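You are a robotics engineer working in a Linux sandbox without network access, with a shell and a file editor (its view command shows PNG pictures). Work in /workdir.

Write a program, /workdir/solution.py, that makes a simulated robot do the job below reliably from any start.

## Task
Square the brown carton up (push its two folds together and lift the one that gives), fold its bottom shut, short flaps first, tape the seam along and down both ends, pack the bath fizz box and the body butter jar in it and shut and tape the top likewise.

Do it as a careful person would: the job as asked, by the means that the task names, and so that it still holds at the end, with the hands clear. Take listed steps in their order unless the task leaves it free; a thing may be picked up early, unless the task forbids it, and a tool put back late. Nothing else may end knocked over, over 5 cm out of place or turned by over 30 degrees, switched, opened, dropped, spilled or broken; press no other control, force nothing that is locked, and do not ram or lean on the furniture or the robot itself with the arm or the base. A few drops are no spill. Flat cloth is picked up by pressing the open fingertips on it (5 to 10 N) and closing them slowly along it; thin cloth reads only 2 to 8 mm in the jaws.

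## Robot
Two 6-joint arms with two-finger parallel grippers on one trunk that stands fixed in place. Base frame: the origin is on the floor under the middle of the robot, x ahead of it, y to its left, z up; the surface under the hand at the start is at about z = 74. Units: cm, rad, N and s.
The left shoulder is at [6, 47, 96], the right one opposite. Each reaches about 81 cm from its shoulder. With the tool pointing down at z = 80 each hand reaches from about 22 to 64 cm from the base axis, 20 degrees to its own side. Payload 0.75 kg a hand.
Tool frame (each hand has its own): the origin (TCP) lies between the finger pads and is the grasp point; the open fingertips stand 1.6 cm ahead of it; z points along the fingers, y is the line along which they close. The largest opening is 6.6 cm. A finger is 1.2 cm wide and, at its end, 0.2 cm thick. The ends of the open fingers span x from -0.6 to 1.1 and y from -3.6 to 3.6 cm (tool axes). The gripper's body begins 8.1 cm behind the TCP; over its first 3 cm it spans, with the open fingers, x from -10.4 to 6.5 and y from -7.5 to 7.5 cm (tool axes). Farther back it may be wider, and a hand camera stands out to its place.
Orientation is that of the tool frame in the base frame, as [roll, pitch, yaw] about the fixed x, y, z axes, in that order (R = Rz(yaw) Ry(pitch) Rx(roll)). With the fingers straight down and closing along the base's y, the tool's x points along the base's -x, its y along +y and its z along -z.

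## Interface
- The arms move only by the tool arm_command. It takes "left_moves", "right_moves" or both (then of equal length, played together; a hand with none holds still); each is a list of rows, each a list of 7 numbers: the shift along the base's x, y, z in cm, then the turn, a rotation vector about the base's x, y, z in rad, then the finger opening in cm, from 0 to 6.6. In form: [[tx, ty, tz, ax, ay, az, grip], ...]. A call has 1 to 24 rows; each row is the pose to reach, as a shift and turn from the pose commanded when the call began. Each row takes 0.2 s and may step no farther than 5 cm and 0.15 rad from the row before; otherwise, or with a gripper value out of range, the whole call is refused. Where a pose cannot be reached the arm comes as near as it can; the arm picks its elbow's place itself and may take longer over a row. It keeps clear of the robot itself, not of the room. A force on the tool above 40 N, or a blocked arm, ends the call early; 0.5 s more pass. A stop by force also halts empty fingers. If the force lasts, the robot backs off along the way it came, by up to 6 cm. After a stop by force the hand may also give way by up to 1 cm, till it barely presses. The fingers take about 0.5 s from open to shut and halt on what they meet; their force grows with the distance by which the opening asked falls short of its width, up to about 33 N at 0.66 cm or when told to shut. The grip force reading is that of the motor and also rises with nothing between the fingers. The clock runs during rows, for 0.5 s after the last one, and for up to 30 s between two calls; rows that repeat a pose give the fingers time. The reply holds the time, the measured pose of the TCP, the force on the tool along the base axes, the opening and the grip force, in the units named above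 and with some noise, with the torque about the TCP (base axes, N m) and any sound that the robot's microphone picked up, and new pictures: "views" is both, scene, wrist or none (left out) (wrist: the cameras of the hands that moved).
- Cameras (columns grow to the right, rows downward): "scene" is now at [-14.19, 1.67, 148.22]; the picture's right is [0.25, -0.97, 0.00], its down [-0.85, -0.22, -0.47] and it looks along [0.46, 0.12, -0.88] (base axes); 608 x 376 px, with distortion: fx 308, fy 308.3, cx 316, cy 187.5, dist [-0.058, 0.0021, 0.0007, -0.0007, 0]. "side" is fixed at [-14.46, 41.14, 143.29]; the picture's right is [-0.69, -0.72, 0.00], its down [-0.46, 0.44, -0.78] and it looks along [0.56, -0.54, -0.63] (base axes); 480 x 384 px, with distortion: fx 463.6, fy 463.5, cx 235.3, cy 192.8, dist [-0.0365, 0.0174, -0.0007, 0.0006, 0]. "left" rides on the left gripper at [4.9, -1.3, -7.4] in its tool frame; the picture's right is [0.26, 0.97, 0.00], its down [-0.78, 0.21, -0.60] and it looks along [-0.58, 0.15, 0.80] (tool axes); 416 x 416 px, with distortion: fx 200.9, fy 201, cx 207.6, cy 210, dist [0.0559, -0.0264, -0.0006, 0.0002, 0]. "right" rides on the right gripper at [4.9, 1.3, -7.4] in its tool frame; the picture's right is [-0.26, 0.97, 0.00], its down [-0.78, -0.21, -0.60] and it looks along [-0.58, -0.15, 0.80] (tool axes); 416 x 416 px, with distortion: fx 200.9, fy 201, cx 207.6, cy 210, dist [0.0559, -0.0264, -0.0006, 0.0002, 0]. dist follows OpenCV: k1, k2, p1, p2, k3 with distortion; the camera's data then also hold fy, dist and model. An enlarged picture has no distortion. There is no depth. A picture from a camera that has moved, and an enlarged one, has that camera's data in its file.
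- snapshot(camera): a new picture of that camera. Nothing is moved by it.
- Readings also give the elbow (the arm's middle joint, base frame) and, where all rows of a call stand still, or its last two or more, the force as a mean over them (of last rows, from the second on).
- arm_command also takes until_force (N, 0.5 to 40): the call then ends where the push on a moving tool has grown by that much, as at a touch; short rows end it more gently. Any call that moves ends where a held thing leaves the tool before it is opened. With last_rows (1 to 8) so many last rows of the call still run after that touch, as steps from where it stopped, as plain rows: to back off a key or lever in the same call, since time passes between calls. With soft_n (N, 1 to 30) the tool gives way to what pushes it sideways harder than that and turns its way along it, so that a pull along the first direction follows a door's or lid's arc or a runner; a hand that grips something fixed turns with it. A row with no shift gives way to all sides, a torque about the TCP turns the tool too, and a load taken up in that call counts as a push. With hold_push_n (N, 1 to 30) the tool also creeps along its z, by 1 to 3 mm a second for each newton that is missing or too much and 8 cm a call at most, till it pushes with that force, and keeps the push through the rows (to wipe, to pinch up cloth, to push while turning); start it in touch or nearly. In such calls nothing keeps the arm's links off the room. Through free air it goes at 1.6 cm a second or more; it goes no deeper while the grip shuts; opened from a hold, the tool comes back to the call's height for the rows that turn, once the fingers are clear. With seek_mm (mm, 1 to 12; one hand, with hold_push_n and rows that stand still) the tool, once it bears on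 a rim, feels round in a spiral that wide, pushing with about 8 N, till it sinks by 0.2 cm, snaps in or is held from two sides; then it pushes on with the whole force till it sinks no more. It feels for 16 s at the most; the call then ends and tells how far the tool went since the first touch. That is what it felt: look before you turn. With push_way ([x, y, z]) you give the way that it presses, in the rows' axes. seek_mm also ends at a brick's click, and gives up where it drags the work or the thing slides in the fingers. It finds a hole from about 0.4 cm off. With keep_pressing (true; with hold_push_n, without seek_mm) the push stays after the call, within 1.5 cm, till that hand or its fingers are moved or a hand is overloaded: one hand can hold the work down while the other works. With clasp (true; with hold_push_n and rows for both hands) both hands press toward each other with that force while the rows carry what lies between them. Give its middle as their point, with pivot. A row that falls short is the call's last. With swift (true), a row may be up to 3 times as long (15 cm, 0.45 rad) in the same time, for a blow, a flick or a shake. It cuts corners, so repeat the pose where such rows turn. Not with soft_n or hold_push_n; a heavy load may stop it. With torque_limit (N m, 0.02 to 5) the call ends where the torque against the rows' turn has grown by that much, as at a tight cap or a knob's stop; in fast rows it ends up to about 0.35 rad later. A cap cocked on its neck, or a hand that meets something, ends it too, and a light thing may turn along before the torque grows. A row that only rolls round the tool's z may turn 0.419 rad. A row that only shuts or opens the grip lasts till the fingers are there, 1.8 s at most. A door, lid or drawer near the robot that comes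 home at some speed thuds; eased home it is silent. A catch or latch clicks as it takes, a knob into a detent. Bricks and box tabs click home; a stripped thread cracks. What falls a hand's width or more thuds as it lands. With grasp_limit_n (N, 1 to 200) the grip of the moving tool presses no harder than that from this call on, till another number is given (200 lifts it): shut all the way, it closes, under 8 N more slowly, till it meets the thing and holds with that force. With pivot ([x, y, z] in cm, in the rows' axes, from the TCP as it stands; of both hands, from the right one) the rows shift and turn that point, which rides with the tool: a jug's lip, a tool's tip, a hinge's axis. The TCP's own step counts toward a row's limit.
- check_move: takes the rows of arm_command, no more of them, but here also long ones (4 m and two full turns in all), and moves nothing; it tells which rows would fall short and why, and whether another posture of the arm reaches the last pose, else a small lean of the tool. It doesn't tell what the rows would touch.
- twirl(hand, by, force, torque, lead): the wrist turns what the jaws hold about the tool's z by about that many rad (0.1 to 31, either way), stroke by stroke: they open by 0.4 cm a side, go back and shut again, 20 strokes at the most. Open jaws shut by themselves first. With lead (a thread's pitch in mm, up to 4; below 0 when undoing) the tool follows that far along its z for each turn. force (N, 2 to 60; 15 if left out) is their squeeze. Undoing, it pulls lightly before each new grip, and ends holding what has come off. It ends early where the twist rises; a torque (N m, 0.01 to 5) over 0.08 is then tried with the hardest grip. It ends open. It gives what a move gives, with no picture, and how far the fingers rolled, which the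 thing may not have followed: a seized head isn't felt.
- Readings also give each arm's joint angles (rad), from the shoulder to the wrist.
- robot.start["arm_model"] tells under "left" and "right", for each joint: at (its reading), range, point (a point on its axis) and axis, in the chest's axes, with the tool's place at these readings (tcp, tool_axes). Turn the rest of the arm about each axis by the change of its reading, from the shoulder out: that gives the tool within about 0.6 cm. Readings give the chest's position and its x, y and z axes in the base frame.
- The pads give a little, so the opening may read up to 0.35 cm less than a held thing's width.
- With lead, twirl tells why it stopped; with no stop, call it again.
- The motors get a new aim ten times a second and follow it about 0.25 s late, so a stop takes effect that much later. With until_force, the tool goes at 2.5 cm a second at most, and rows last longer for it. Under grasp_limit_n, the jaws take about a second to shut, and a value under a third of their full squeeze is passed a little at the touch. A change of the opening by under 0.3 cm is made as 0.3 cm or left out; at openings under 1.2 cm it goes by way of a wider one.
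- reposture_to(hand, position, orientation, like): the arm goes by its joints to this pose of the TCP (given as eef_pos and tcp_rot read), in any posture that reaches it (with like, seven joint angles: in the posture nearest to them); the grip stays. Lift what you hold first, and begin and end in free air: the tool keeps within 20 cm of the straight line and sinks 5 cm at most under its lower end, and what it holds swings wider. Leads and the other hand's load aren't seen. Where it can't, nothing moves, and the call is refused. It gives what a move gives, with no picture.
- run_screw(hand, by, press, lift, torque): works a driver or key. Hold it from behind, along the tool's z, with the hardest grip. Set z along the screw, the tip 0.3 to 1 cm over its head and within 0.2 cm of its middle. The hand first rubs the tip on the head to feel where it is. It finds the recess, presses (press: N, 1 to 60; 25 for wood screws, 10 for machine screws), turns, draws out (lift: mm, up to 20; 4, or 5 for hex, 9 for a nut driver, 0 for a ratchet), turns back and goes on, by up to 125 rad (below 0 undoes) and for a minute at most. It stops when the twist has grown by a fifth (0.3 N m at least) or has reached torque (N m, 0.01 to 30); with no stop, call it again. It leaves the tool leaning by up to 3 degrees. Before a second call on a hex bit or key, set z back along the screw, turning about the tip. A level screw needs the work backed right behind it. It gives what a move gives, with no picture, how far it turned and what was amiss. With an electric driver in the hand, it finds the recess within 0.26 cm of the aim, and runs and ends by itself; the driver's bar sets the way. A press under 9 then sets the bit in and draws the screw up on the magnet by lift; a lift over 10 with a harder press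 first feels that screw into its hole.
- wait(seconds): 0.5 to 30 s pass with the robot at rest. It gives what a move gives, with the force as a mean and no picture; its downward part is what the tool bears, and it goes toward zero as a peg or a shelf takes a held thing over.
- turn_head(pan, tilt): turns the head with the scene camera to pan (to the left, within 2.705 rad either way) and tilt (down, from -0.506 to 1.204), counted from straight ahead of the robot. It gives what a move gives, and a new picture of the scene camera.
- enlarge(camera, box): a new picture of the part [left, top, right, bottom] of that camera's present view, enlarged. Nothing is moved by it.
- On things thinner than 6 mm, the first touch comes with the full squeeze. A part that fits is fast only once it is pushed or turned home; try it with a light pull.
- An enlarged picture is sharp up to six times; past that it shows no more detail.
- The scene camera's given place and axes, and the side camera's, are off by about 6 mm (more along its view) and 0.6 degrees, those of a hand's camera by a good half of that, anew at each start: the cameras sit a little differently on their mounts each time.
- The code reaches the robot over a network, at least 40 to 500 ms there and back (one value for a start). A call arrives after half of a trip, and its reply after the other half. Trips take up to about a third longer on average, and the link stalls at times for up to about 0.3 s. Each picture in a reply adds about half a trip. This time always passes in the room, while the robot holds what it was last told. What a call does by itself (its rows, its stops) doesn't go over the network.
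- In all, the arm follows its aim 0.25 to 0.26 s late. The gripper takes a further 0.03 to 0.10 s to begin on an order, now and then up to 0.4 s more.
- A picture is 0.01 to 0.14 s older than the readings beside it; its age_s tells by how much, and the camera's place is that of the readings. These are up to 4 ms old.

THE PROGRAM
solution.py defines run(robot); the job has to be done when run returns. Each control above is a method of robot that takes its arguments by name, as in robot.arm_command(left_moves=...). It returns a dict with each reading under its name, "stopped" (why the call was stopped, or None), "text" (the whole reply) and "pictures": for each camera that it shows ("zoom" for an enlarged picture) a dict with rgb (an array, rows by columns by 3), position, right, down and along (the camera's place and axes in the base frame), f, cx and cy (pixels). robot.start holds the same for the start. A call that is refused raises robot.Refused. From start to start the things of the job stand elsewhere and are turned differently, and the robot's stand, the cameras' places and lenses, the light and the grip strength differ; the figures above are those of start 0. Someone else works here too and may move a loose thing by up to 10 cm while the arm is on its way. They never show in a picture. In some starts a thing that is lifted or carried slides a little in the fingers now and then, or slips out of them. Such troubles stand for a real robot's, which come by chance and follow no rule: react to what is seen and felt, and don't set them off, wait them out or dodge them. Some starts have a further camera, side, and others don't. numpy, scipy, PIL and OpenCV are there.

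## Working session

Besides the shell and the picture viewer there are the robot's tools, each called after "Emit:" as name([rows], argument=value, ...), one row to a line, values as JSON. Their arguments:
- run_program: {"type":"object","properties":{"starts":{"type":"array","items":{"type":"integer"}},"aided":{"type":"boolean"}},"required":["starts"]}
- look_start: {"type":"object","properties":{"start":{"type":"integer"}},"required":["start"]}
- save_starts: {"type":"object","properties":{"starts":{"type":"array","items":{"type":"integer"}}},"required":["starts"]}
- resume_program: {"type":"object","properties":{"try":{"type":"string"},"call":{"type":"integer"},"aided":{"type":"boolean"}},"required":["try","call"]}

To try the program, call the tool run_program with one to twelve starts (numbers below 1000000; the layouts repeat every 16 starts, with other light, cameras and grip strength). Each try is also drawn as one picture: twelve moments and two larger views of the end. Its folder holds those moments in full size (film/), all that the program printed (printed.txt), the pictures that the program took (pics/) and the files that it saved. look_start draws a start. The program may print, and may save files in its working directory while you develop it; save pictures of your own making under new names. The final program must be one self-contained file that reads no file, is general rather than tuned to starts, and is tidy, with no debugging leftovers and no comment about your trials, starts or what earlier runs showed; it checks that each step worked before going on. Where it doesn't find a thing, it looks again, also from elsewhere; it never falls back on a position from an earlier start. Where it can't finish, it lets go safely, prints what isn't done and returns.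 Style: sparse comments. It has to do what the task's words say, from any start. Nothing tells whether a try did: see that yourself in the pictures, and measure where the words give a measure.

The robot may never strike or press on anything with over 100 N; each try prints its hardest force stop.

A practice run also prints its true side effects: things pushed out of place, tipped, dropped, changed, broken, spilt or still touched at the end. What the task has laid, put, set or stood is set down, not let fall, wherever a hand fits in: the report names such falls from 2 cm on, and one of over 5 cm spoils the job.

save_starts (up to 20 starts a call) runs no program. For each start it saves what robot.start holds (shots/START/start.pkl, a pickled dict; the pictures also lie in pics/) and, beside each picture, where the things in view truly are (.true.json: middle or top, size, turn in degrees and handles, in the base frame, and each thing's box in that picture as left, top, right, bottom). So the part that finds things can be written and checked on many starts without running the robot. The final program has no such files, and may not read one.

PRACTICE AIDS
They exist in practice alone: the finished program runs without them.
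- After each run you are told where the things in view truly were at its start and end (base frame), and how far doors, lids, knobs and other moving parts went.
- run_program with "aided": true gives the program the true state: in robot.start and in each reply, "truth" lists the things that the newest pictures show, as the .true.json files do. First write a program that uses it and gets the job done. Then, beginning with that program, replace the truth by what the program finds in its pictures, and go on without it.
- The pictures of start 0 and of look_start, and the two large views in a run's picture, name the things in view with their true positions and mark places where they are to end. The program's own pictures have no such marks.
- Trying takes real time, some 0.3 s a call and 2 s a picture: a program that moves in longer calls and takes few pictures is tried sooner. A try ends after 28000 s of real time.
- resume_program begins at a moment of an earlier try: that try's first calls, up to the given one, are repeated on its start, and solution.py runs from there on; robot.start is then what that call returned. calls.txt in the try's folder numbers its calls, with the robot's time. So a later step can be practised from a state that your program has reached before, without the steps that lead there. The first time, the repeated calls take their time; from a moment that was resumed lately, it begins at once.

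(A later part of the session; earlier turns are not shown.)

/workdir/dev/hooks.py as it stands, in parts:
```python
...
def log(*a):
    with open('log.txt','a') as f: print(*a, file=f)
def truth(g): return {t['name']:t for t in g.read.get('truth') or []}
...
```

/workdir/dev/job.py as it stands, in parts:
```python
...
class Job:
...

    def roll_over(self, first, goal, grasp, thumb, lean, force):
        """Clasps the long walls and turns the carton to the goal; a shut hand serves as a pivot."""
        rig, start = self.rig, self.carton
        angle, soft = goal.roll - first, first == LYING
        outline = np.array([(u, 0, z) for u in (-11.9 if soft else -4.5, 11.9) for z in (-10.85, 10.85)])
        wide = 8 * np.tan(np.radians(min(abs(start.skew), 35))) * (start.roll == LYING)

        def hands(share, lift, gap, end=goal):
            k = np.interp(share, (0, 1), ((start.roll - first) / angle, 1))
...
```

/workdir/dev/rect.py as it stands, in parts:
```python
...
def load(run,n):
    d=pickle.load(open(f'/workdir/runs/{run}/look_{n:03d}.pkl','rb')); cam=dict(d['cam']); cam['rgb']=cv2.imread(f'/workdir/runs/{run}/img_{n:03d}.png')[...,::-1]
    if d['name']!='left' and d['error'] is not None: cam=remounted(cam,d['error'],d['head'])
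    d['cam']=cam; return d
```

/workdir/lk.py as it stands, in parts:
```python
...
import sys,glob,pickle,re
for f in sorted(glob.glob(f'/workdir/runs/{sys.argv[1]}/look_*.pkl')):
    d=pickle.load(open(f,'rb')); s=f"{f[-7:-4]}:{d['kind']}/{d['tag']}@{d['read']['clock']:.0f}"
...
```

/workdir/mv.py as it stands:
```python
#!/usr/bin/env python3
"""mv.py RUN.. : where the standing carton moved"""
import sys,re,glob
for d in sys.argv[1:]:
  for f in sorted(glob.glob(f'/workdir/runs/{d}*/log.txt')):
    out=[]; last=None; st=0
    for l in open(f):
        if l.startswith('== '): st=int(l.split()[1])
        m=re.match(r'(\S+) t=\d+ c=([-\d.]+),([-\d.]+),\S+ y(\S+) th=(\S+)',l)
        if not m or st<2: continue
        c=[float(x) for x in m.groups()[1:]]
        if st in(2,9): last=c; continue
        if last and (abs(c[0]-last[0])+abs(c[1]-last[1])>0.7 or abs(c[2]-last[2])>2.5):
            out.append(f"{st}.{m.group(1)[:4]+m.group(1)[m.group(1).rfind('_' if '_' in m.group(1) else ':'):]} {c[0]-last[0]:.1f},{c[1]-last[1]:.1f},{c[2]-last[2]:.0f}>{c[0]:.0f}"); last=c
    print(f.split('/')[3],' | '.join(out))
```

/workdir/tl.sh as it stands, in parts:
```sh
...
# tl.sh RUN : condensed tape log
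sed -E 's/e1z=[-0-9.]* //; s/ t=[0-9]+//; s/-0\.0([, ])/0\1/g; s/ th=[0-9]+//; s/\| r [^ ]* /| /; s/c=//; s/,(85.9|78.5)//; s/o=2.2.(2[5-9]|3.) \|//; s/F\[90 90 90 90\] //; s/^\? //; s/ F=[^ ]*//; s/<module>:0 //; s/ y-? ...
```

```bash
cd /workdir && ./mv.py 068 | tr '|' '\n' | awk '/^068/{print $1; next} {split($2,a,/[,>]/); if (a[1]^2+a[2]^2>1.4 || a[3]^2>20) printf "%s | ", $0}'; echo; for s in 16 19 26 28 21; do echo "== $s"; awk '/^== 9/,/^== 10/' runs/068_start$s/log.txt | grep -E '^roll_over:(25|30|33|47)' | head -9 | sed -E 's/F\[[^]]*\] //; s/e1z=\S+ //; s/ t=[0-9]+//; s/roll_over//; s/ F=\S+//g; s/ th=[0-9]+//' | cut -c1-130; done
```

```text
068_start16
 13.make_room:10 1.3,-0.8,2>37  | 068_start19
 7.tape:68 2.3,-0.6,6>35  | 068_start21
068_start22
068_start26
068_start28
 6.fold_flap:4 0.0,-0.8,5>32  | 
== 16
:25 c=33.5,-5.3,85.9 y-9 | l 0.2,9.0,-4.8 e=0.0,-0.1,0.1 | r 0.2,-9.5,-5.0 e=0.1,0.0,-0.1 
:30 c=33.4,-5.2,87.7 y-7 pitch=-84 | l 1.3,8.0,-2.7 e=0.9,0.9,-0.8 | r 0.3,-8.0,-2.4 e=0.3,-0.5,-0.5 
:33 c=33.9,-4.9,91.9 y-10 pitch=-60 | l 0.6,8.0,1.5 e=0.8,0.9,-0.5 | r 0.1,-7.9,1.7 e=0.3,-0.4,-0.4 
:33 c=34.4,-4.7,91.7 y166 pitch=-30 | l 36.1,3.1,91.3 e=0.8,0.9,-0.5 | r 32.4,-12.3,91.5 e=0.2,-0.5,-0.3 
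:33 c=34.8,-4.5,86.9 y163 | l 36.8,3.3,87.6 e=0.9,0.8,-0.3 | r 32.5,-11.9,87.4 e=0.2,-0.4,-0.4 
:33 c=35.0,-4.3,87.1 y157 pitch=29 | l 37.4,3.6,88.7 e=0.8,0.8,-0.4 | r 32.9,-11.6,88.6 e=0.0,-0.3,-0.5 
:33 c=35.1,-3.8,84.8 y-13 pitch=59 | l 1.4,8.2,4.0 e=0.7,0.9,-0.5 | r 0.4,-7.7,4.1 e=0.2,-0.4,-0.4 
:33 c=35.5,-3.3,78.5 y-17 | l 1.6,8.1,-1.9 e=0.6,0.8,-0.3 | r 1.2,-7.9,-1.8 e=0.1,-0.3,-0.2 
:47 c=35.5,-3.5,78.5 y-17 | l 1.1,11.0,-2.7 e=-0.1,-0.1,-0.1 | r 1.0,-11.3,-2.7 e=-0.0,0.0,-0.1 
== 19
:25 c=35.2,-6.7,85.9 y-12 | l 0.3,9.4,-4.9 e=-0.1,-0.1,0.0 | r 0.4,-9.1,-5.0 e=0.1,-0.0,-0.1 
:30 c=35.8,-6.0,88.7 y-15 pitch=-86 | l 0.2,7.1,-2.1 e=0.7,0.7,-0.2 | r 0.5,-8.0,-2.7 e=0.1,-0.5,-0.7 
:33 c=36.6,-5.5,92.8 y-17 pitch=-60 | l -0.8,6.9,2.0 e=1.1,0.7,-0.0 | r -0.5,-8.0,1.6 e=0.1,-0.3,-0.5 
:33 c=37.0,-5.0,92.4 y164 pitch=-30 | l 37.8,2.0,91.5 e=1.1,0.9,-0.3 | r 33.7,-12.4,91.7 e=0.3,-0.4,-0.2 
:33 c=37.5,-4.8,87.7 y163 | l 37.6,2.5,87.3 e=0.8,0.9,-0.5 | r 33.6,-11.9,87.7 e=0.3,-0.4,-0.1 
:33 c=37.4,-4.3,88.1 y167 pitch=31 | l 38.1,2.7,89.0 e=0.8,0.7,-0.1 | r 33.9,-11.6,88.4 e=0.4,-0.4,-0.7 
:33 c=37.6,-3.9,85.7 y-19 pitch=60 | l -1.1,6.8,4.4 e=0.7,0.6,-0.1 | r -1.1,-8.0,4.2 e=0.1,-0.3,-0.3 
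:33 c=38.8,-4.1,78.5 y-19 | l -1.6,7.5,-1.1 e=1.1,0.8,0.5 | r -2.0,-7.8,-1.9 e=0.0,-0.3,-0.3 
:47 c=38.8,-4.4,78.5 y-19 | l -2.5,10.9,-2.2 e=0.0,-0.1,-0.0 | r -2.1,-11.4,-2.3 e=0.0,0.0,-0.2 
== 26
:25 c=33.1,-4.8,85.9 y-10 | l -0.2,9.2,-4.9 e=0.0,-0.0,-0.0 | r -0.0,-9.2,-5.0 e=0.2,0.1,-0.1 
:30 c=33.3,-4.3,87.7 y-10 pitch=-87 | l 0.5,7.6,-2.6 e=0.9,0.9,-0.7 | r -0.0,-8.1,-2.7 e=0.1,-0.6,-0.8 
:33 c=34.2,-4.2,92.2 y-13 pitch=-60 | l -0.3,7.5,1.7 e=1.1,0.9,-0.4 | r -0.5,-8.0,1.4 e=0.2,-0.4,-0.6 
:33 c=35.0,-4.1,91.9 y160 pitch=-30 | l 36.1,3.4,91.6 e=1.2,0.9,-0.3 | r 31.8,-11.4,91.3 e=0.1,-0.3,-0.5 
:33 c=35.5,-4.0,87.2 y160 | l 36.5,3.5,87.5 e=1.0,0.8,-0.3 | r 32.2,-11.2,87.5 e=0.1,-0.3,-0.3 
:33 c=35.8,-4.0,87.2 y155 pitch=29 | l 37.3,3.6,88.7 e=0.9,0.8,-0.5 | r 32.7,-11.1,88.5 e=0.1,-0.3,-0.6 
:33 c=35.9,-3.6,84.9 y-15 pitch=59 | l 0.6,7.7,4.1 e=0.9,0.8,-0.4 | r -0.3,-7.8,4.0 e=0.1,-0.4,-0.5 
:33 c=36.9,-3.6,78.5 y-19 | l 0.8,7.7,0.0 e=1.3,0.5,1.6 | r -0.1,-8.0,-2.1 e=-0.0,-0.4,-0.5 
:47 c=37.0,-3.7,78.5 y-19 | l -0.6,10.7,-2.0 e=-0.1,-0.1,0.2 | r -0.4,-11.5,-2.4 e=-0.1,0.1,-0.2 
== 28
:25 c=32.4,-5.6,85.9 y-8 | l 0.4,9.4,-5.1 e=0.2,-0.0,-0.2 | r 0.4,-9.1,-5.0 e=0.2,0.1,-0.1 
:30 c=32.3,-5.3,87.4 y-7 pitch=-81 | l 1.0,7.8,-2.9 e=0.8,0.9,-0.9 | r 0.4,-7.6,-2.4 e=0.2,-0.3,-0.5 
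:33 c=33.1,-5.1,92.4 y-10 pitch=-60 | l 0.4,7.7,1.4 e=0.8,0.7,-0.7 | r 0.3,-7.6,1.6 e=0.6,-0.5,-0.5 
:33 c=34.1,-4.9,93.1 y171 pitch=-30 | l 35.3,2.7,91.1 e=0.8,0.7,-0.7 | r 32.2,-12.1,91.5 e=0.5,-0.4,-0.4 
:33 c=35.3,-5.0,88.9 y165 | l 36.0,2.9,87.3 e=0.8,0.6,-0.5 | r 32.2,-11.8,87.4 e=0.2,-0.5,-0.5 
:33 c=36.6,-4.8,89.3 y162 pitch=30 | l 36.8,3.2,88.6 e=0.6,0.7,-0.5 | r 32.7,-11.5,88.4 e=0.1,-0.4,-0.7 
:33 c=37.6,-4.6,86.2 y-17 pitch=59 | l -1.9,7.9,3.7 e=0.7,0.8,-0.8 | r -2.1,-7.4,4.1 e=0.0,-0.2,-0.4 
:33 c=38.2,-4.1,78.5 y-20 | l -1.5,7.8,-2.2 e=0.7,0.8,-0.6 | r -1.3,-7.8,-2.0 e=-0.0,-0.2,-0.4 
:47 c=38.1,-4.3,78.5 y-20 | l -2.0,10.9,-2.6 e=-0.0,-0.1,-0.0 | r -1.1,-11.4,-2.8 e=0.0,-0.0,-0.2 
== 21
:25 c=31.9,-6.8,85.9 y-13 | l -0.0,8.8,-4.8 e=-0.2,-0.3,0.1 | r 0.3,-9.3,-5.0 e=0.2,0.1,-0.1 
:30 c=31.7,-7.0,87.2 y-14 pitch=-80 | l 0.5,8.4,-2.9 e=0.5,0.5,-1.0 | r 0.1,-7.7,-2.4 e=-0.2,-0.1,-0.4 
:33 c=32.6,-6.4,92.7 y-14 pitch=-58 | l -0.1,8.2,1.5 e=0.3,0.5,-0.6 | r -0.3,-7.8,2.1 e=0.2,-0.2,0.0 
:33 c=33.8,-6.0,93.6 y177 pitch=-30 | l 34.7,2.1,91.7 e=0.2,0.5,-0.1 | r 30.9,-13.2,91.8 e=0.2,-0.2,-0.0 
:33 c=36.0,-6.0,89.7 y171 | l 35.7,2.5,87.9 e=0.3,0.3,0.1 | r 31.4,-12.7,87.8 e=0.2,-0.2,-0.0 
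:33 c=38.0,-5.5,83.8 y-15 pitch=85 | l -3.4,7.9,6.8 e=0.4,0.3,0.1 | r -4.1,-7.9,6.2 e=0.1,-0.1,-0.5 
:33 c=37.6,-5.4,81.4 y-19 pitch=72 | l -2.3,8.4,4.7 e=0.6,0.3,0.2 | r -2.4,-7.6,4.2 e=-0.2,-0.2,-0.3 
:33 c=39.5,-5.6,78.5 y-22 | l -3.0,8.3,0.6 e=0.9,-0.2,2.1 | r -3.0,-7.8,-2.0 e=-0.2,-0.4,-0.4 
:47 c=39.7,-5.7,78.5 y-22 | l -4.1,11.5,-1.4 e=0.3,-0.2,0.8 | r -2.8,-10.7,-2.3 e=0.0,0.0,-0.1 
```

```bash
cd /workdir && awk '/^== 11/,/^== 14/' runs/068_start19/log.txt | sed -E 's/e1z=\S+ //; s/ t=[0-9]+//; s/ th=[0-9]+//' | cut -c1-170
```

```text
== 11 pack_box
SEE carton pack:1 39,-5,-20,0,-45,-50,-0,-1 err -0.1,0.0,-0.7,-2.3 F-0,0,-0,-1 m=0.97,0.02,0.05
SEE packed pack:11 NONE err  m=0.97,0.02,0.05
SEE good pack:14  err -0.1,0.0,0.0 m=0.72,0.06,0.00
pick:7 c=38.6,-4.7,78.5 y-19 F[-45 -50 -0 0] | l -1.4,23.0,13.0 e=0.1,0.0,0.0 F=-12,7,-2 
pick:8 c=38.6,-4.7,78.5 y-19 F[-45 -50 -0 0] | l -1.6,23.0,-0.7 e=-0.1,0.2,-0.1 F=1,0,5 
pick:9 c=38.6,-4.7,78.5 y-19 F[-45 -50 -0 0] | l -1.6,22.6,-0.8 e=-0.2,-0.2,-0.1 F=-12,8,1 
SEE close_up pick:10  err -0.2,1.2,-0.0 m=0.93,0.01,0.01
pick:12 c=38.6,-4.7,78.5 y-19 F[-45 -50 -0 0] | l -1.7,22.5,-1.4 e=-0.3,-0.3,-0.2 F=2,-2,4 
pick:13 c=38.6,-4.7,78.5 y-19 F[-45 -50 -0 0] | l -1.7,22.9,-1.4 e=-0.2,0.0,-0.2 F=11,-8,-4 
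pick:14 c=38.6,-4.7,78.5 y-19 F[-45 -50 -0 0] | l -1.5,22.9,-4.7 e=0.0,0.0,0.0 F=3,-2,4 
pick:15 c=38.6,-4.7,78.5 y-19 F[-45 -50 -0 0] | l -1.5,22.9,-4.9 e=-0.0,0.0,-0.2 F=-1,1,7 o=4.8/18 
pick:20 c=38.6,-4.7,78.5 y-19 F[-45 -50 -0 0] | l -1.4,22.9,12.8 e=0.1,-0.0,-0.2 F=2,-1,-9 o=4.7/19 
pack:15 c=38.6,-4.7,78.5 y-19 F[-45 -50 -0 0] | l -1.3,4.1,12.9 e=0.1,0.1,-0.2 F=-12,20,-8 o=4.7/18 | box -2.7,3.8,12.2 t7 | jar -10.4,21.0,-4.8 t0 
pack:16 c=38.6,-4.7,78.5 y-19 F[-45 -50 -0 0] | l -1.3,3.9,13.2 e=0.0,-0.1,0.0 F=-12,21,-8 o=4.7/18 | box -2.8,3.6,12.4 t6 | jar -10.4,21.0,-4.8 t0 
SEE carton pack:17 39,-5,-20,0,-45,-50,-0,-1 err -0.1,0.1,-0.4,-2.3 F-0,0,-0,-1 m=0.82,0.11,0.09
pack:18 c=38.6,-4.7,78.5 y-19 F[-45 -50 -0 0] | l -1.4,-2.2,1.2 e=-0.0,-0.1,0.0 F=-11,21,-1 o=4.7/18 | box -2.8,-2.4,0.5 t6 | jar -10.4,21.0,-4.8 t0 
pack:19 c=38.7,-4.8,78.5 y-19 F[-45 -50 -0 0] | l -1.9,-2.1,-4.2 e=0.4,-0.1,0.6 F=13,-25,-3 o=4.7/18 | box -3.1,-2.3,-5.0 t5 | jar -10.4,21.0,-4.8 t0 
release:2 c=38.7,-4.8,78.5 y-19 F[-45 -50 -0 0] | l -2.3,-2.2,-4.9 e=-0.0,-0.0,-0.0 F=12,-23,-5 
pack:21 c=38.7,-4.8,78.5 y-19 F[-45 -50 -0 0] | l -1.5,-2.2,1.6 e=-0.0,-0.1,0.4 F=-1,-0,-8 | box -3.1,-2.5,-5.2 t0 | jar -10.4,21.0,-4.8 t0 
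pack:22 c=38.7,-4.8,78.5 y-19 F[-45 -50 -0 0] | l -2.4,4.3,11.4 e=0.1,0.2,0.3 F=11,-20,-0 | box -3.1,-2.5,-5.2 t0 | jar -10.4,21.0,-4.8 t0 
pack:23 c=38.7,-4.8,78.5 y-19 F[-45 -50 -0 0] | l -18.6,19.9,23.7 e=-0.4,0.2,0.7 F=7,-11,4 | box -3.1,-2.5,-5.2 t0 | jar -10.4,21.0,-4.8 t0 
SEE carton pack:24 39,-5,-20,0,-45,-50,-0,-1 err -0.1,0.1,-0.8,-2.3 F-0,0,-0,-1 m=0.92,0.06,0.10
SEE packed pack:25  err 0.1,0.2,0.0 m=0.92,0.06,0.10
CK 11 582.9
== 12 pack_jar
SEE carton pack:1 39,-5,-20,0,-47,-50,-0,-2 err -0.1,0.0,-1.1,-2.3 F-2,1,-0,-2 m=0.92,0.06,0.10
SEE packed pack:11 NONE err  m=0.92,0.06,0.10
SEE good pack:14  err -0.2,0.0,0.0 m=0.48,0.00,0.00
pick:7 c=38.7,-4.8,78.5 y-19 F[-45 -50 -0 0] | l -10.1,21.5,13.2 e=-0.1,0.1,0.0 F=1,-1,5 
pick:8 c=38.7,-4.8,78.5 y-19 F[-45 -50 -0 0] | l -12.1,20.0,-0.0 e=-0.1,0.0,0.0 F=2,-1,4 
pick:9 c=38.7,-4.8,78.5 y-19 F[-45 -50 -0 0] | l -11.9,19.8,-0.2 e=-0.0,-0.2,-0.1 F=-4,9,2 
SEE close_up pick:10  err 1.3,-0.9,0.3 m=0.70,0.00,0.03
pick:12 c=38.7,-4.8,78.5 y-19 F[-45 -50 -0 0] | l -10.3,19.5,-0.4 e=-0.0,-0.1,0.0 F=-5,10,1 
pick:13 c=38.7,-4.8,78.5 y-19 F[-45 -50 -0 0] | l -10.3,19.6,-0.5 e=0.0,-0.0,-0.1 F=1,0,3 
pick:14 c=39.5,-5.3,78.5 y-23 F[-60 -50 -0 0] | l -10.5,20.5,-4.0 e=-0.1,-0.2,-0.0 F=-8,8,6 
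pick:15 c=39.5,-5.3,78.5 y-23 F[-60 -50 -0 0] | l -10.5,20.5,-4.0 e=0.1,-0.2,-0.1 F=-8,8,7 o=5.6/12 
pick:20 c=39.6,-5.4,78.5 y-23 F[-45 -50 -0 0] | l -10.6,20.7,13.3 e=0.1,0.0,0.1 F=0,-0,-9 o=5.6/13 
pack:15 c=39.6,-5.4,78.5 y-23 F[-45 -50 -0 0] | l 6.0,4.5,13.2 e=0.0,-0.0,-0.5 F=-5,6,-0 o=5.6/13 | box -3.2,-2.5,-5.2 t0 | jar 4.5,4.6,12.8 t3 
pack:16 c=39.6,-5.4,78.5 y-23 F[-45 -50 -0 0] | l 6.1,4.6,12.8 e=0.1,-0.0,-1.0 F=16,-26,2 o=5.6/12 | box -3.2,-2.5,-5.2 t0 | jar 4.6,4.6,12.4 t3 
SEE carton pack:17 40,-5,-24,0,-47,-50,-0,-2 err -0.1,0.0,-0.9,-2.3 F-2,0,-0,-2 m=0.92,0.06,0.09
pack:18 c=39.6,-5.4,78.5 y-23 F[-45 -50 -0 0] | l 7.3,2.0,1.4 e=0.1,0.1,-0.3 F=-13,21,1 o=5.6/12 | box -3.2,-2.5,-5.2 t0 | jar 5.9,2.3,1.1 t4 
pack:19 c=39.7,-5.1,78.5 y-22 F[-53 -50 -0 0] | l 7.3,1.3,-4.2 e=-0.3,-0.2,0.1 F=-14,20,4 o=5.6/12 | box -3.1,-2.5,-5.2 t0 | jar 5.9,1.7,-4.5 t4 
release:2 c=40.0,-4.7,78.5 y-22 F[-46 -50 -0 0] | l 7.3,0.7,-4.2 e=-0.2,-0.2,0.1 F=-0,-2,4 
pack:21 c=40.0,-4.6,78.5 y-21 F[-45 -50 -0 0] | l 7.0,0.8,1.0 e=-0.2,0.1,-0.7 F=-1,1,-8 | box -3.2,-2.7,-5.2 t0 | jar 6.0,1.2,-5.0 t0 
pack:22 c=40.0,-4.6,78.5 y-21 F[-45 -50 -0 0] | l 6.2,2.9,11.2 e=-0.0,-0.0,-0.5 F=0,-0,-6 | box -3.2,-2.7,-5.2 t0 | jar 6.0,1.2,-5.0 t0 
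pack:23 c=40.0,-4.6,78.5 y-22 F[-45 -50 -0 0] | l -20.2,18.6,23.6 e=-0.0,0.1,0.6 F=7,-9,4 | box -3.1,-2.7,-5.2 t0 | jar 6.0,1.2,-5.0 t0 
SEE carton pack:24 40,-5,-23,0,-47,-50,-0,-2 err -0.1,0.0,-1.1,-2.3 F-2,0,-0,-2 m=0.92,0.06,0.09
SEE packed pack:25  err 2.5,-0.2,0.0 m=0.92,0.06,0.09
CK 12 617.5
== 13 make_room
SEE carton make_room:3 40,-5,-22,0,-46,-50,-0,-1 err -0.1,0.1,-1.0,-2.3 F-1,0,-0,-1 m=0.92,0.06,0.09
CK 13 619.5
== 14 splay
```

```bash
cd /workdir && for s in 21 22 16 28; do echo "== $s"; awk '/^== 9/,/^== 10/' runs/068_start$s/log.txt | awk '/^roll_over:33/{exit} /^squeeze|^roll_over:30/{print}' | tail -7 | sed -E 's/F\[[^]]*\] //; s/e1z=\S+ //; s/ t=[0-9]+//; s/roll_over//;  s/ th=[0-9]+//' | cut -c1-150; done; ls runs/068_start22/film runs/068_start22 | head -40
```

```text
== 21
squeeze:3 c=31.8,-7.1,85.9 y-13 | l 0.1,8.4,-4.8 e=-0.1,-0.3,0.1 F=-7,9,4 | r 0.1,-8.1,-4.9 e=0.1,0.1,-0.0 F=-4,-4,5 
squeeze:3 c=31.8,-7.2,85.9 y-13 | l 0.1,8.4,-4.9 e=-0.0,-0.1,-0.0 F=-7,10,3 | r 0.1,-7.9,-5.0 e=0.1,0.1,-0.0 F=-6,-7,6 
squeeze:3 c=31.9,-7.1,85.9 y-13 | l 0.3,8.4,-5.1 e=0.2,0.1,-0.2 F=-7,13,4 | r 0.1,-7.9,-5.0 e=0.1,-0.0,-0.0 F=-6,-11,9 
squeeze:3 c=31.9,-7.0,85.9 y-13 | l 0.5,8.4,-5.2 e=0.5,0.3,-0.3 F=-7,17,5 | r 0.1,-7.9,-5.0 e=0.1,-0.1,-0.1 F=-8,-16,9 
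squeeze:3 c=31.9,-6.9,85.9 y-13 | l 0.7,8.3,-5.3 e=0.8,0.6,-0.4 F=-8,20,4 | r 0.2,-7.9,-5.0 e=0.1,-0.2,-0.1 F=-9,-18,9 
:30 c=31.7,-7.0,87.2 y-14 pitch=-80 | l 0.5,8.4,-2.9 e=0.5,0.5,-1.0 F=1,9,-10 | r 0.1,-7.7,-2.4 e=-0.2,-0.1,-0.4 F=3,-6,-10 
== 22
squeeze:3 c=32.3,-6.3,85.9 y2 | l 1.0,8.7,-5.3 e=0.2,0.2,-0.4 F=-6,11,5 | r 0.2,-8.4,-4.9 e=0.1,0.0,-0.0 F=-8,-7,6 
squeeze:3 c=32.3,-6.3,85.9 y2 | l 1.0,8.7,-5.5 e=0.3,0.4,-0.6 F=-7,14,5 | r 0.2,-8.4,-5.0 e=0.2,-0.2,-0.1 F=-6,-11,6 
squeeze:3 c=32.4,-6.3,85.9 y2 | l 1.0,8.7,-5.6 e=0.4,0.6,-0.7 F=-8,18,4 | r 0.2,-8.4,-5.0 e=0.3,-0.3,-0.1 F=-8,-15,8 
squeeze:3 c=32.6,-6.2,85.9 y1 | l 0.9,8.7,-5.9 e=0.5,0.8,-1.0 F=-10,25,4 | r 0.2,-8.4,-5.0 e=0.4,-0.6,-0.1 F=-8,-21,8 
:30 c=32.0,-6.2,87.3 y4 pitch=-80 | l 1.6,8.5,-3.0 e=0.3,0.7,-1.1 F=-2,12,-10 | r 0.2,-8.3,-2.1 e=0.2,-0.4,-0.2 F=9,-7,-8 
== 16
squeeze:3 c=33.5,-5.3,85.9 y-9 | l 0.3,8.0,-5.0 e=0.1,-0.0,-0.1 F=-7,8,4 | r 0.3,-8.4,-5.0 e=0.2,0.1,-0.1 F=-5,-3,6 
squeeze:3 c=33.5,-5.4,85.9 y-9 | l 0.3,8.1,-4.9 e=0.1,0.0,-0.0 F=-7,9,4 | r 0.3,-8.1,-5.0 e=0.2,-0.0,-0.1 F=-7,-6,7 
squeeze:3 c=33.5,-5.4,85.9 y-9 | l 0.4,8.0,-5.0 e=0.3,0.2,-0.1 F=-6,12,3 | r 0.3,-8.1,-5.0 e=0.2,-0.2,-0.1 F=-7,-8,5 
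squeeze:3 c=33.5,-5.4,85.9 y-8 | l 0.7,8.0,-5.2 e=0.4,0.4,-0.3 F=-8,15,4 | r 0.3,-8.1,-5.0 e=0.3,-0.3,-0.1 F=-8,-13,8 
squeeze:3 c=33.6,-5.4,85.9 y-9 | l 0.7,8.1,-5.3 e=0.6,0.6,-0.4 F=-7,18,5 | r 0.3,-8.0,-5.0 e=0.3,-0.5,-0.1 F=-9,-16,7 
squeeze:3 c=33.7,-5.3,85.9 y-9 | l 0.8,8.0,-5.4 e=0.9,0.9,-0.5 F=-8,21,4 | r 0.3,-8.0,-5.0 e=0.4,-0.5,-0.1 F=-10,-20,9 
:30 c=33.4,-5.2,87.7 y-7 pitch=-84 | l 1.3,8.0,-2.7 e=0.9,0.9,-0.8 F=2,10,-9 | r 0.3,-8.0,-2.4 e=0.3,-0.5,-0.5 F=4,-8,-10 
== 28
squeeze:3 c=32.4,-5.6,85.9 y-8 | l 0.3,8.1,-5.2 e=0.2,-0.1,-0.3 F=-8,8,5 | r 0.4,-7.9,-5.0 e=0.2,0.0,-0.1 F=-7,-6,7 
squeeze:3 c=32.4,-5.5,85.9 y-8 | l 0.2,7.8,-5.1 e=0.1,-0.1,-0.2 F=-8,9,4 | r 0.4,-7.9,-5.0 e=0.2,-0.0,-0.1 F=-6,-5,6 
squeeze:3 c=32.4,-5.5,85.9 y-8 | l 0.3,7.7,-5.3 e=0.2,0.1,-0.4 F=-7,12,4 | r 0.4,-7.9,-5.0 e=0.2,-0.1,-0.1 F=-8,-9,7 
squeeze:3 c=32.8,-5.5,85.9 y-10 | l -0.2,7.7,-5.4 e=0.3,0.3,-0.5 F=-9,13,4 | r 0.4,-7.8,-5.0 e=0.2,-0.2,-0.1 F=-8,-12,7 
squeeze:3 c=32.8,-5.4,85.9 y-10 | l 0.0,7.7,-5.5 e=0.6,0.6,-0.6 F=-8,17,4 | r 0.4,-7.8,-5.0 e=0.3,-0.3,-0.1 F=-8,-15,9 
squeeze:3 c=32.9,-5.3,85.9 y-11 | l 0.1,7.7,-5.6 e=0.8,0.8,-0.7 F=-6,20,5 | r 0.4,-7.8,-5.0 e=0.2,-0.4,-0.1 F=-10,-20,11 
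:30 c=32.3,-5.3,87.4 y-7 pitch=-81 | l 1.0,7.8,-2.9 e=0.8,0.9,-0.9 F=-0,11,-10 | r 0.4,-7.6,-2.4 e=0.2,-0.3,-0.5 F=6,-6,-9 
runs/068_start22:
calls.txt
ck_0.pkl
ck_1.pkl
ck_2.pkl
ck_3.pkl
ck_4.pkl
ck_5.pkl
ck_6.pkl
ck_7.pkl
ck_8.pkl
film
film.png
img_000.png
img_001.png
img_002.png
img_003.png
img_004.png
img_005.png
img_006.png
img_007.png
img_008.png
img_009.png
img_010.png
img_011.png
img_012.png
img_013.png
img_014.png
img_015.png
img_016.png
img_017.png
img_018.png
img_019.png
img_020.png
img_021.png
img_022.png
img_023.png
img_024.png
img_025.png
img_026.png
```

```bash
cd /workdir && awk '/^== 8/,/^== 9/' runs/068_start28/log.txt | sed -E 's/c=[^|]*//; s/ t=([0-9]+)/ \1/' | cut -c1-175 | head -40; python3 - <<'E'
import json
for l in open('/workdir/runs/068_start28/truth.jsonl'):
    d=json.loads(l)
    if 372<d['t']<392:
        g=[t for t in d['truth'] if t['name']=='red tape gun']
        print(d['tag'],round(d['t']),g and (g[0]['centre'],g[0]['handles'],g[0]['tilt'],g[0]['yaw']),d['r']['right_opening'],d['r']['right_gripper_force'],d['r'].get('heard'),d['r']['stopped'])
E
```

```text
== 8 put_gun_back
swing_gun:4 384 | r 11.8,-37.3,17.7 e=0.0,-0.2,0.1 F=-6,-0,-6 o=2.2/32 | roller 24.3,-36.3,2.5 d=0.8,0.8,0.3 lean=33 T=0.36 f=-6,-1,-6 
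lay_gun_down:5 386 | r 17.3,-36.3,11.2 e=0.0,-0.1,0.1 F=-14,1,-8 o=2.2/32 | roller 29.5,-35.1,-4.2 d=0.7,0.6,0.2 lean=33 T=0.49 f=-14,-1,-8 
lay_gun_down:6 388 | r 17.4,-36.1,2.5 e=-0.1,-0.0,-0.0 F=-2,1,-2  STOP row 4 (right hand): the held thing left the tool; the commanded pose is now the
RETRY f.lay_gun_down()
    ~~~~~~~~~~~~~~~~~^^
  File "solution.py", line 1337, in lay_gun_down
    self.path('right', self.on_handle(gun, 50, 3))
    ~~~~~~~~~^^^^^^^^^^^^^^^^^^^^^^^^^^^^^^^^^^^^^
  File "solution.py", line 884, in path
    self.both(*[{h: pose} for pose in poses], **options)
    ~~~~~~~~~^^^^^^^^^^^^^^^^^^^^^^^^^^^^^^^^^^^^^^^^^^^
  File "solution.py", line 879, in both
    raise Dropped(f'the {h} hand has lost what it held')
<run_path>.Dropped: the right hand has lost what it held

retreat:-764 389 | r 17.2,-36.7,6.1 e=-0.2,-0.2,-0.4 F=-1,1,-8 
retreat:-763 391 | r 17.3,-36.7,11.3 e=-0.2,-0.2,-0.3 F=0,-0,-8 
retreat:-759 397 | r -1.4,-23.3,16.2 e=-0.1,0.0,0.5 F=10,5,6 
take_gun:3 403 | r 3.5,-43.6,14.8 e=-0.0,0.1,0.1 F=2,-1,3 
SEE gun take_gun:4  err -0.0,0.1,0.0,-0.1 m=0.86,0.04,-0.21
take_gun:9 407 | r 7.5,-46.0,8.3 e=-0.1,0.0,0.2 F=2,-1,5 
take_gun:10 408 | r 10.7,-47.5,1.9 e=-0.1,0.0,0.2 F=1,-1,5 
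take_gun:11 410 | r 10.7,-47.4,-8.0 e=-0.1,0.1,0.3 F=2,-1,6 
take_gun:12 410 | r 10.9,-47.5,-8.5 e=0.1,0.0,-0.2 F=-8,3,3 
SEE gun_stays take_gun:13 True err  m=0.87,0.04,-0.21
take_gun:16 412 | r 10.9,-47.6,-14.6 e=0.0,-0.1,-0.3 F=3,-1,6 
take_gun:17 415 | r 10.9,-47.5,-14.7 e=0.0,-0.1,-0.4 F=3,-1,5 o=2.3/13 
take_gun:22 420 | r 18.7,-42.9,-1.6 e=-0.1,0.1,-0.7 F=-13,1,-4 o=2.2/13 
take_gun:24 422 | r 18.9,-42.7,2.1 e=0.1,0.2,-0.1 F=0,0,-13 o=2.2/13 | roller 32.1,-39.5,-10.5 d=0.7,0.0,1.2 lean=38 T=-0.16 f=0,0,-13 
take_gun:25 423 | r 18.8,-42.7,3.1 e=0.1,0.2,-0.1 F=1,1,-13 o=2.2/33 | roller 32.1,-39.3,-9.5 d=0.8,0.2,1.3 lean=37 T=-0.21 f=1,1,-13 
take_gun:27 426 | r 11.8,-37.0,17.7 e=0.1,0.1,0.1 F=0,-0,-12 o=2.2/32 | roller 24.9,-33.3,5.2 d=0.5,0.4,1.2 lean=37 T=-0.18 f=0,-0,-12 
swing_gun:4 427 | r 11.7,-37.0,17.9 e=-0.1,0.1,0.3 F=2,-0,-11 o=2.2/32 | roller 25.3,-35.3,5.4 d=0.7,0.3,1.3 lean=39 T=-0.03 f=2,0,-11 
lay_gun_down:5 428 | r 17.7,-36.2,11.2 e=-0.1,-0.1,0.1 F=-14,-1,-9 o=2.2/33 | roller 30.9,-34.6,-1.7 d=0.6,0.2,1.1 lean=39 T=0.50 f=-14,-3,-9 
lay_gun_down:6 430 | r 17.7,-36.2,2.2 e=-0.0,-0.1,0.0 F=3,0,2 o=2.2/33 | roller 31.0,-34.6,-10.7 d=0.6,-0.0,1.1 lean=39 T=0.52 f=3,1,2 
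lay_gun_down:7 430 | r 17.7,-36.1,1.8 e=-0.0,0.0,-0.3 F=-4,-1,-2 o=2.2/33 | roller 31.0,-34.7,-11.1 d=0.7,0.0,1.2 lean=38 T=0.07 f=-3,-2,-2 
lay_gun_down:8 432 | r 17.8,-36.0,-0.8 e=0.1,0.1,0.1 F=2,1,5 o=2.2/33 | roller 31.0,-34.7,-13.7 d=0.5,-0.2,1.0 lean=39 T=0.36 f=2,1,5 
lay_gun_down:10 436 | r 9.0,-38.6,-14.3 e=0.1,0.1,0.0 F=3,2,4 o=2.2/32 
lay_gun_down:11 437 | r 9.0,-38.7,-14.8 e=0.0,0.0,-0.0 F=4,1,5 
lay_gun_down:12 439 | r 9.2,-38.8,1.9 e=0.2,-0.1,0.2 F=-1,1,-7 
tape:72 373 ([37.4, -26.4, 108.8], [[36.0, -26.9, 118.2]], 95, 110.0) 2.17 33.1 snap None
swing_gun:4 384 ([42.5, -41.6, 103.8], [[37.6, -44.3, 111.5]], 55, 12.0) 2.17 32.2 None None
lay_gun_down:5 386 ([48.2, -41.4, 97.5], [[43.2, -44.4, 105.0]], 55, 14.0) 2.17 31.7 None None
lay_gun_down:6 388 ([40.1, -51.0, 76.9], [[32.0, -56.1, 76.9]], 0, 22.0) 0.0 26.5 None stopped in row 4 (right hand): the held thing left the tool; the commanded pose is now the measured one
retreat:-764 389 ([40.1, -51.0, 76.9], [[32.0, -56.1, 76.9]], 0, 22.0) 3.0 0.1 None None
retreat:-763 391 ([40.1, -51.0, 76.9], [[32.0, -56.1, 76.9]], 0, 22.0) 3.0 0.0 None None
```

```bash
cd /workdir && cat > tw.py <<'E'
#!/usr/bin/env python3
"""tw.py RUN.. : roller track on the walls and top"""
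import sys,re,glob
for d in sys.argv[1:]:
  for f in sorted(glob.glob(f'/workdir/runs/{d}*/log.txt')):
    st=0; out={}
    for l in open(f):
        if l.startswith('== '): st=int(l.split()[1])
        if st not in(7,18): continue
        m=re.search(r'roller (\S+) d=\S+ lean=(\S+) T=(\S+)',l); h=re.search(r'heard=(.*)',l)
        if l.startswith('RETRY'): out.setdefault(st,[]).append('RETRY')
        if not m: continue
        u,v,z=map(float,m.group(1).split(','))
        near=abs(u)<12.35 and z<2.2 and abs(v)<3
        if near or h:
            s=f'{u:.0f},{v:.1f},{z:.1f}' + (f'/T{float(m.group(3)):.1f}' if abs(u)>11 else '') + ('['+h.group(1).strip().replace('rip','r').replace('snap','S')+']' if h else '')
            out.setdefault(st,[]).append(s.replace('0.','.'))
    for st,o in out.items(): print(f.split('/')[3][-7:],st,' '.join(o))
E
chmod +x tw.py; ./tw.py 068
```

```text
start16 7 12,.2,-4.3/T-.6 12,.4,-2.1/T-.8 12,.1,-2.3/T-.6[r] 12,.9,1.1/T-.6[r] 11,.5,1.2/T-.6 10,.1,1.9 7,.6,1.8[r] 3,.6,1.8[r] 3,.3,1.8 3,-.1,1.8 3,.6,1.8 -3,.6,1.8[r, r] -9,1.1,1.9[r, r] -12,.3,-1.7/T1.0[r] -12,.4,-3.3/T1.1 -12,.4,-4.8/T1.0[r] 3,-2.8,4.8[S]
start16 18 12,.3,-4.2/T-.7[r] 12,.2,-2.2/T-.9[S, r] 12,.2,-2.3/T-.4 11,.6,1.3/T-.5[r] 11,.7,1.3[r] 10,.4,1.7 7,.2,1.7[r] 4,.1,1.7[r] 4,.2,1.7 4,.1,1.7 4,.1,1.7 -3,.6,1.7[r, r] -9,.5,1.8[r, r] -12,-.3,-1.9/T.9[r] -12,-.5,-1.9/T.9 -12,-.6,-4.2/T.9[r, S, r] -12,-.5,-4.4/T.9 -12,-.4,-5.7/T1.1[r] -17,1.0,2.8/T.1[S]
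start19 7 12,.3,-5.1/T-.9 12,.2,-3.3/T-1.0[r] 12,.2,.3/T-.8[r] 12,.3,-.1/T-.8 10,.4,1.8[r] 7,.3,1.7[r] 3,.2,1.7[r] 3,.2,1.7 3,.2,1.7 3,.3,1.7[r] -2,.2,1.7[r, r] -8,.1,1.8[r, r] -13,-.4,2.2/T.4[r] -12,.7,-1.0/T.8[r] -12,.8,-1.1/T.9 -12,.8,-2.7/T.8[r] -12,1.0,-3.1/T.9 -12,.9,-4.3/T.8[r] -12,.9,-4.7/T.9 -18,1.7,3.4/T.3[S]
start19 18 12,.2,-5.2/T-.8[r] 12,.3,-3.2/T-1.1[r, S, r] 12,.4,.3/T-.9[r] 12,.4,.0/T-.7 9,.6,1.7[r] 7,.4,1.7[r] 2,.3,1.7[r] 3,.3,1.7 2,.3,1.7 2,.3,1.7 -4,.2,1.7[r, r] -9,.6,1.7[r, r] -12,.7,-.4/T.8[r] -12,.7,-.5/T.9 -12,.6,-2.3/T.9[r] -12,.6,-2.4/T.9 -12,.6,-3.8/T.9[r] -12,.5,-4.2/T.9[S, r] -17,1.3,3.7/T.3[S]
start21 7 12,.4,-5.0/T-.6 12,.2,-2.7/T-1.1[r] 12,.2,.8/T-.9[r] 12,.1,.7/T-.5 8,-.0,1.9[r] 5,.3,1.8[r] 1,.3,1.8[r] 2,.0,1.7 1,.1,1.7 1,.5,1.8 -5,.5,1.7[r, r] -11,-.3,1.3/T.3[r, r] -12,.3,-1.6/T.7 -12,.5,-1.8/T.9[r] -12,.6,-3.8/T.9[r] -12,.6,-3.7/T1.0 -12,.7,-5.2/T1.0 -18,1.1,3.2/T.3[S]
start21 18 12,.3,-5.3/T-.7[r] 12,-.0,-3.3/T-1.1[r, S, r] 12,.0,-.3/T-1.1[r] 9,.6,1.7[r] 6,.7,1.7[r] 2,.7,1.7[r] 2,.4,1.7 2,.4,1.7 2,.6,1.7 -4,.7,1.7[r, r] -10,-.2,1.7[r, r] -12,-.2,-1.7/T.7[r] -12,-.3,-1.8/T.9 -12,-.1,-3.6/T1.0[r] -12,-.2,-5.0/T1.1[S, r] -18,.2,3.3/T.1[S]
start22 7 12,-.0,-4.3/T-.5 12,-.0,-1.9/T-1.0[r] 12,.0,.3/T-.9[r] 12,.1,-.2/T-.5 10,.2,1.8[r] 7,.1,1.8[r] 3,.4,1.8[r] 3,.3,1.8 3,.3,1.8 3,.3,1.7 -3,.7,1.7[r, r] -9,1.3,1.8[r, r] -12,.5,-2.5/T1.0[r] -12,.5,-4.5/T1.1[r] -12,.4,-6.0/T1.1 3,-21.4,3.0[S]
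start26 7 12,.5,-4.3/T-.8 12,.4,-1.4/T-.8[r] 12,.3,-2.1/T-.7 11,.7,1.5[r] 10,.5,1.8 12,-.1,4.9/T.1[r] 9,.6,1.8 7,.5,1.8[r] 3,.3,1.8[r] 3,.3,1.8 3,.3,1.8 3,.7,1.8 -3,.9,1.8[r, r] -10,.8,1.8[r, r] -12,.5,-1.1/T.8[r] -12,.4,-1.3/T.9 -12,.5,-3.1/T.9[r] -12,.4,-3.3/T.9 -12,.5,-4.9/T.9[r] 2,-19.8,5.3[S]
start26 18 12,.2,-4.3/T-.7[r] 12,.6,-2.0/T-.8[S, r] 12,.1,-2.1/T-.7 11,.8,1.5[r] 8,.6,1.8[r] 12,-.3,4.5/T.1[r] 9,.3,1.7 7,.0,1.7[r] 3,-.1,1.7[r] 3,-.0,1.7 3,-.1,1.7 3,-.1,1.7 -4,-.1,1.7[r] -10,.0,1.7[r, r] -12,-.3,-1.2/T.9[r] -12,-.4,-1.4/T.9 -12,-.4,-3.5/T.9[r] -12,-.4,-3.4/T.8[r] -12,-.4,-5.1/T.9[S, r] -12,-.5,-5.3/T1.0 -17,.6,3.3/T.1[S]
start28 7 12,.5,-4.7/T-1.0 12,.3,-2.5/T-1.1[r] 12,.0,-.2/T-1.1[r] 9,.2,1.8[r] 6,.7,1.8[r] 2,1.0,1.8[r] 2,-.0,1.8[r] 2,-.0,1.7 2,.7,1.7 -4,.7,1.7[r, r] -11,.5,1.6[r, r] -12,.9,-2.9/T.9[r] -12,.9,-2.9/T.9 -12,1.2,-4.7/T.8[r] -12,1.3,-4.8/T1.2 -12,1.4,-6.2/T1.0 2,-18.3,5.2[S]
start28 18 12,.2,-5.3/T-.8[r] 12,.4,-3.0/T-1.0[r, S, r] 12,.4,.0/T-.9[r] 12,.4,.3/T-.5 9,.4,1.7[r] 6,.4,1.8[r] 2,.1,1.7[r] 2,.1,1.7 2,.1,1.7 2,.1,1.7 -4,.2,1.7[r, r] -10,.1,1.7[r, r] -12,.3,-2.4/T.8[r] -12,.1,-2.6/T.9 -12,-.2,-4.7/T1.1[r, S, r] -12,-.0,-6.2/T1.1 -18,1.3,2.4/T.1[S]
```

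```bash
cd /workdir && cat > tp.py <<'E'
#!/usr/bin/env python3
"""tp.py RUN.. : montage of the pictures of the taped checks"""
import sys,glob,pickle,cv2,numpy as np
ims=[]
for d in sys.argv[1:]:
  for r in sorted(glob.glob(f'/workdir/runs/{d}*')):
    for f in sorted(glob.glob(r+'/look_*.pkl')):
        p=pickle.load(open(f,'rb'))
        if p['kind']=='taped' and p['tag'].startswith('tape'):
            im=cv2.resize(cv2.imread(f.replace('look_','img_').replace('.pkl','.png')),(300,300),interpolation=cv2.INTER_AREA); cv2.putText(im,r[-7:],(4,16),0,0.5,(0,0,255),1); ims.append(im)
ims+=[ims[0]*0]*(-len(ims)%4)
cv2.imwrite('/tmp/tp.png',np.vstack([np.hstack(ims[i:i+4]) for i in range(0,len(ims),4)]))
E
chmod +x tp.py; ./tp.py 068
```

```text
(no output)
```

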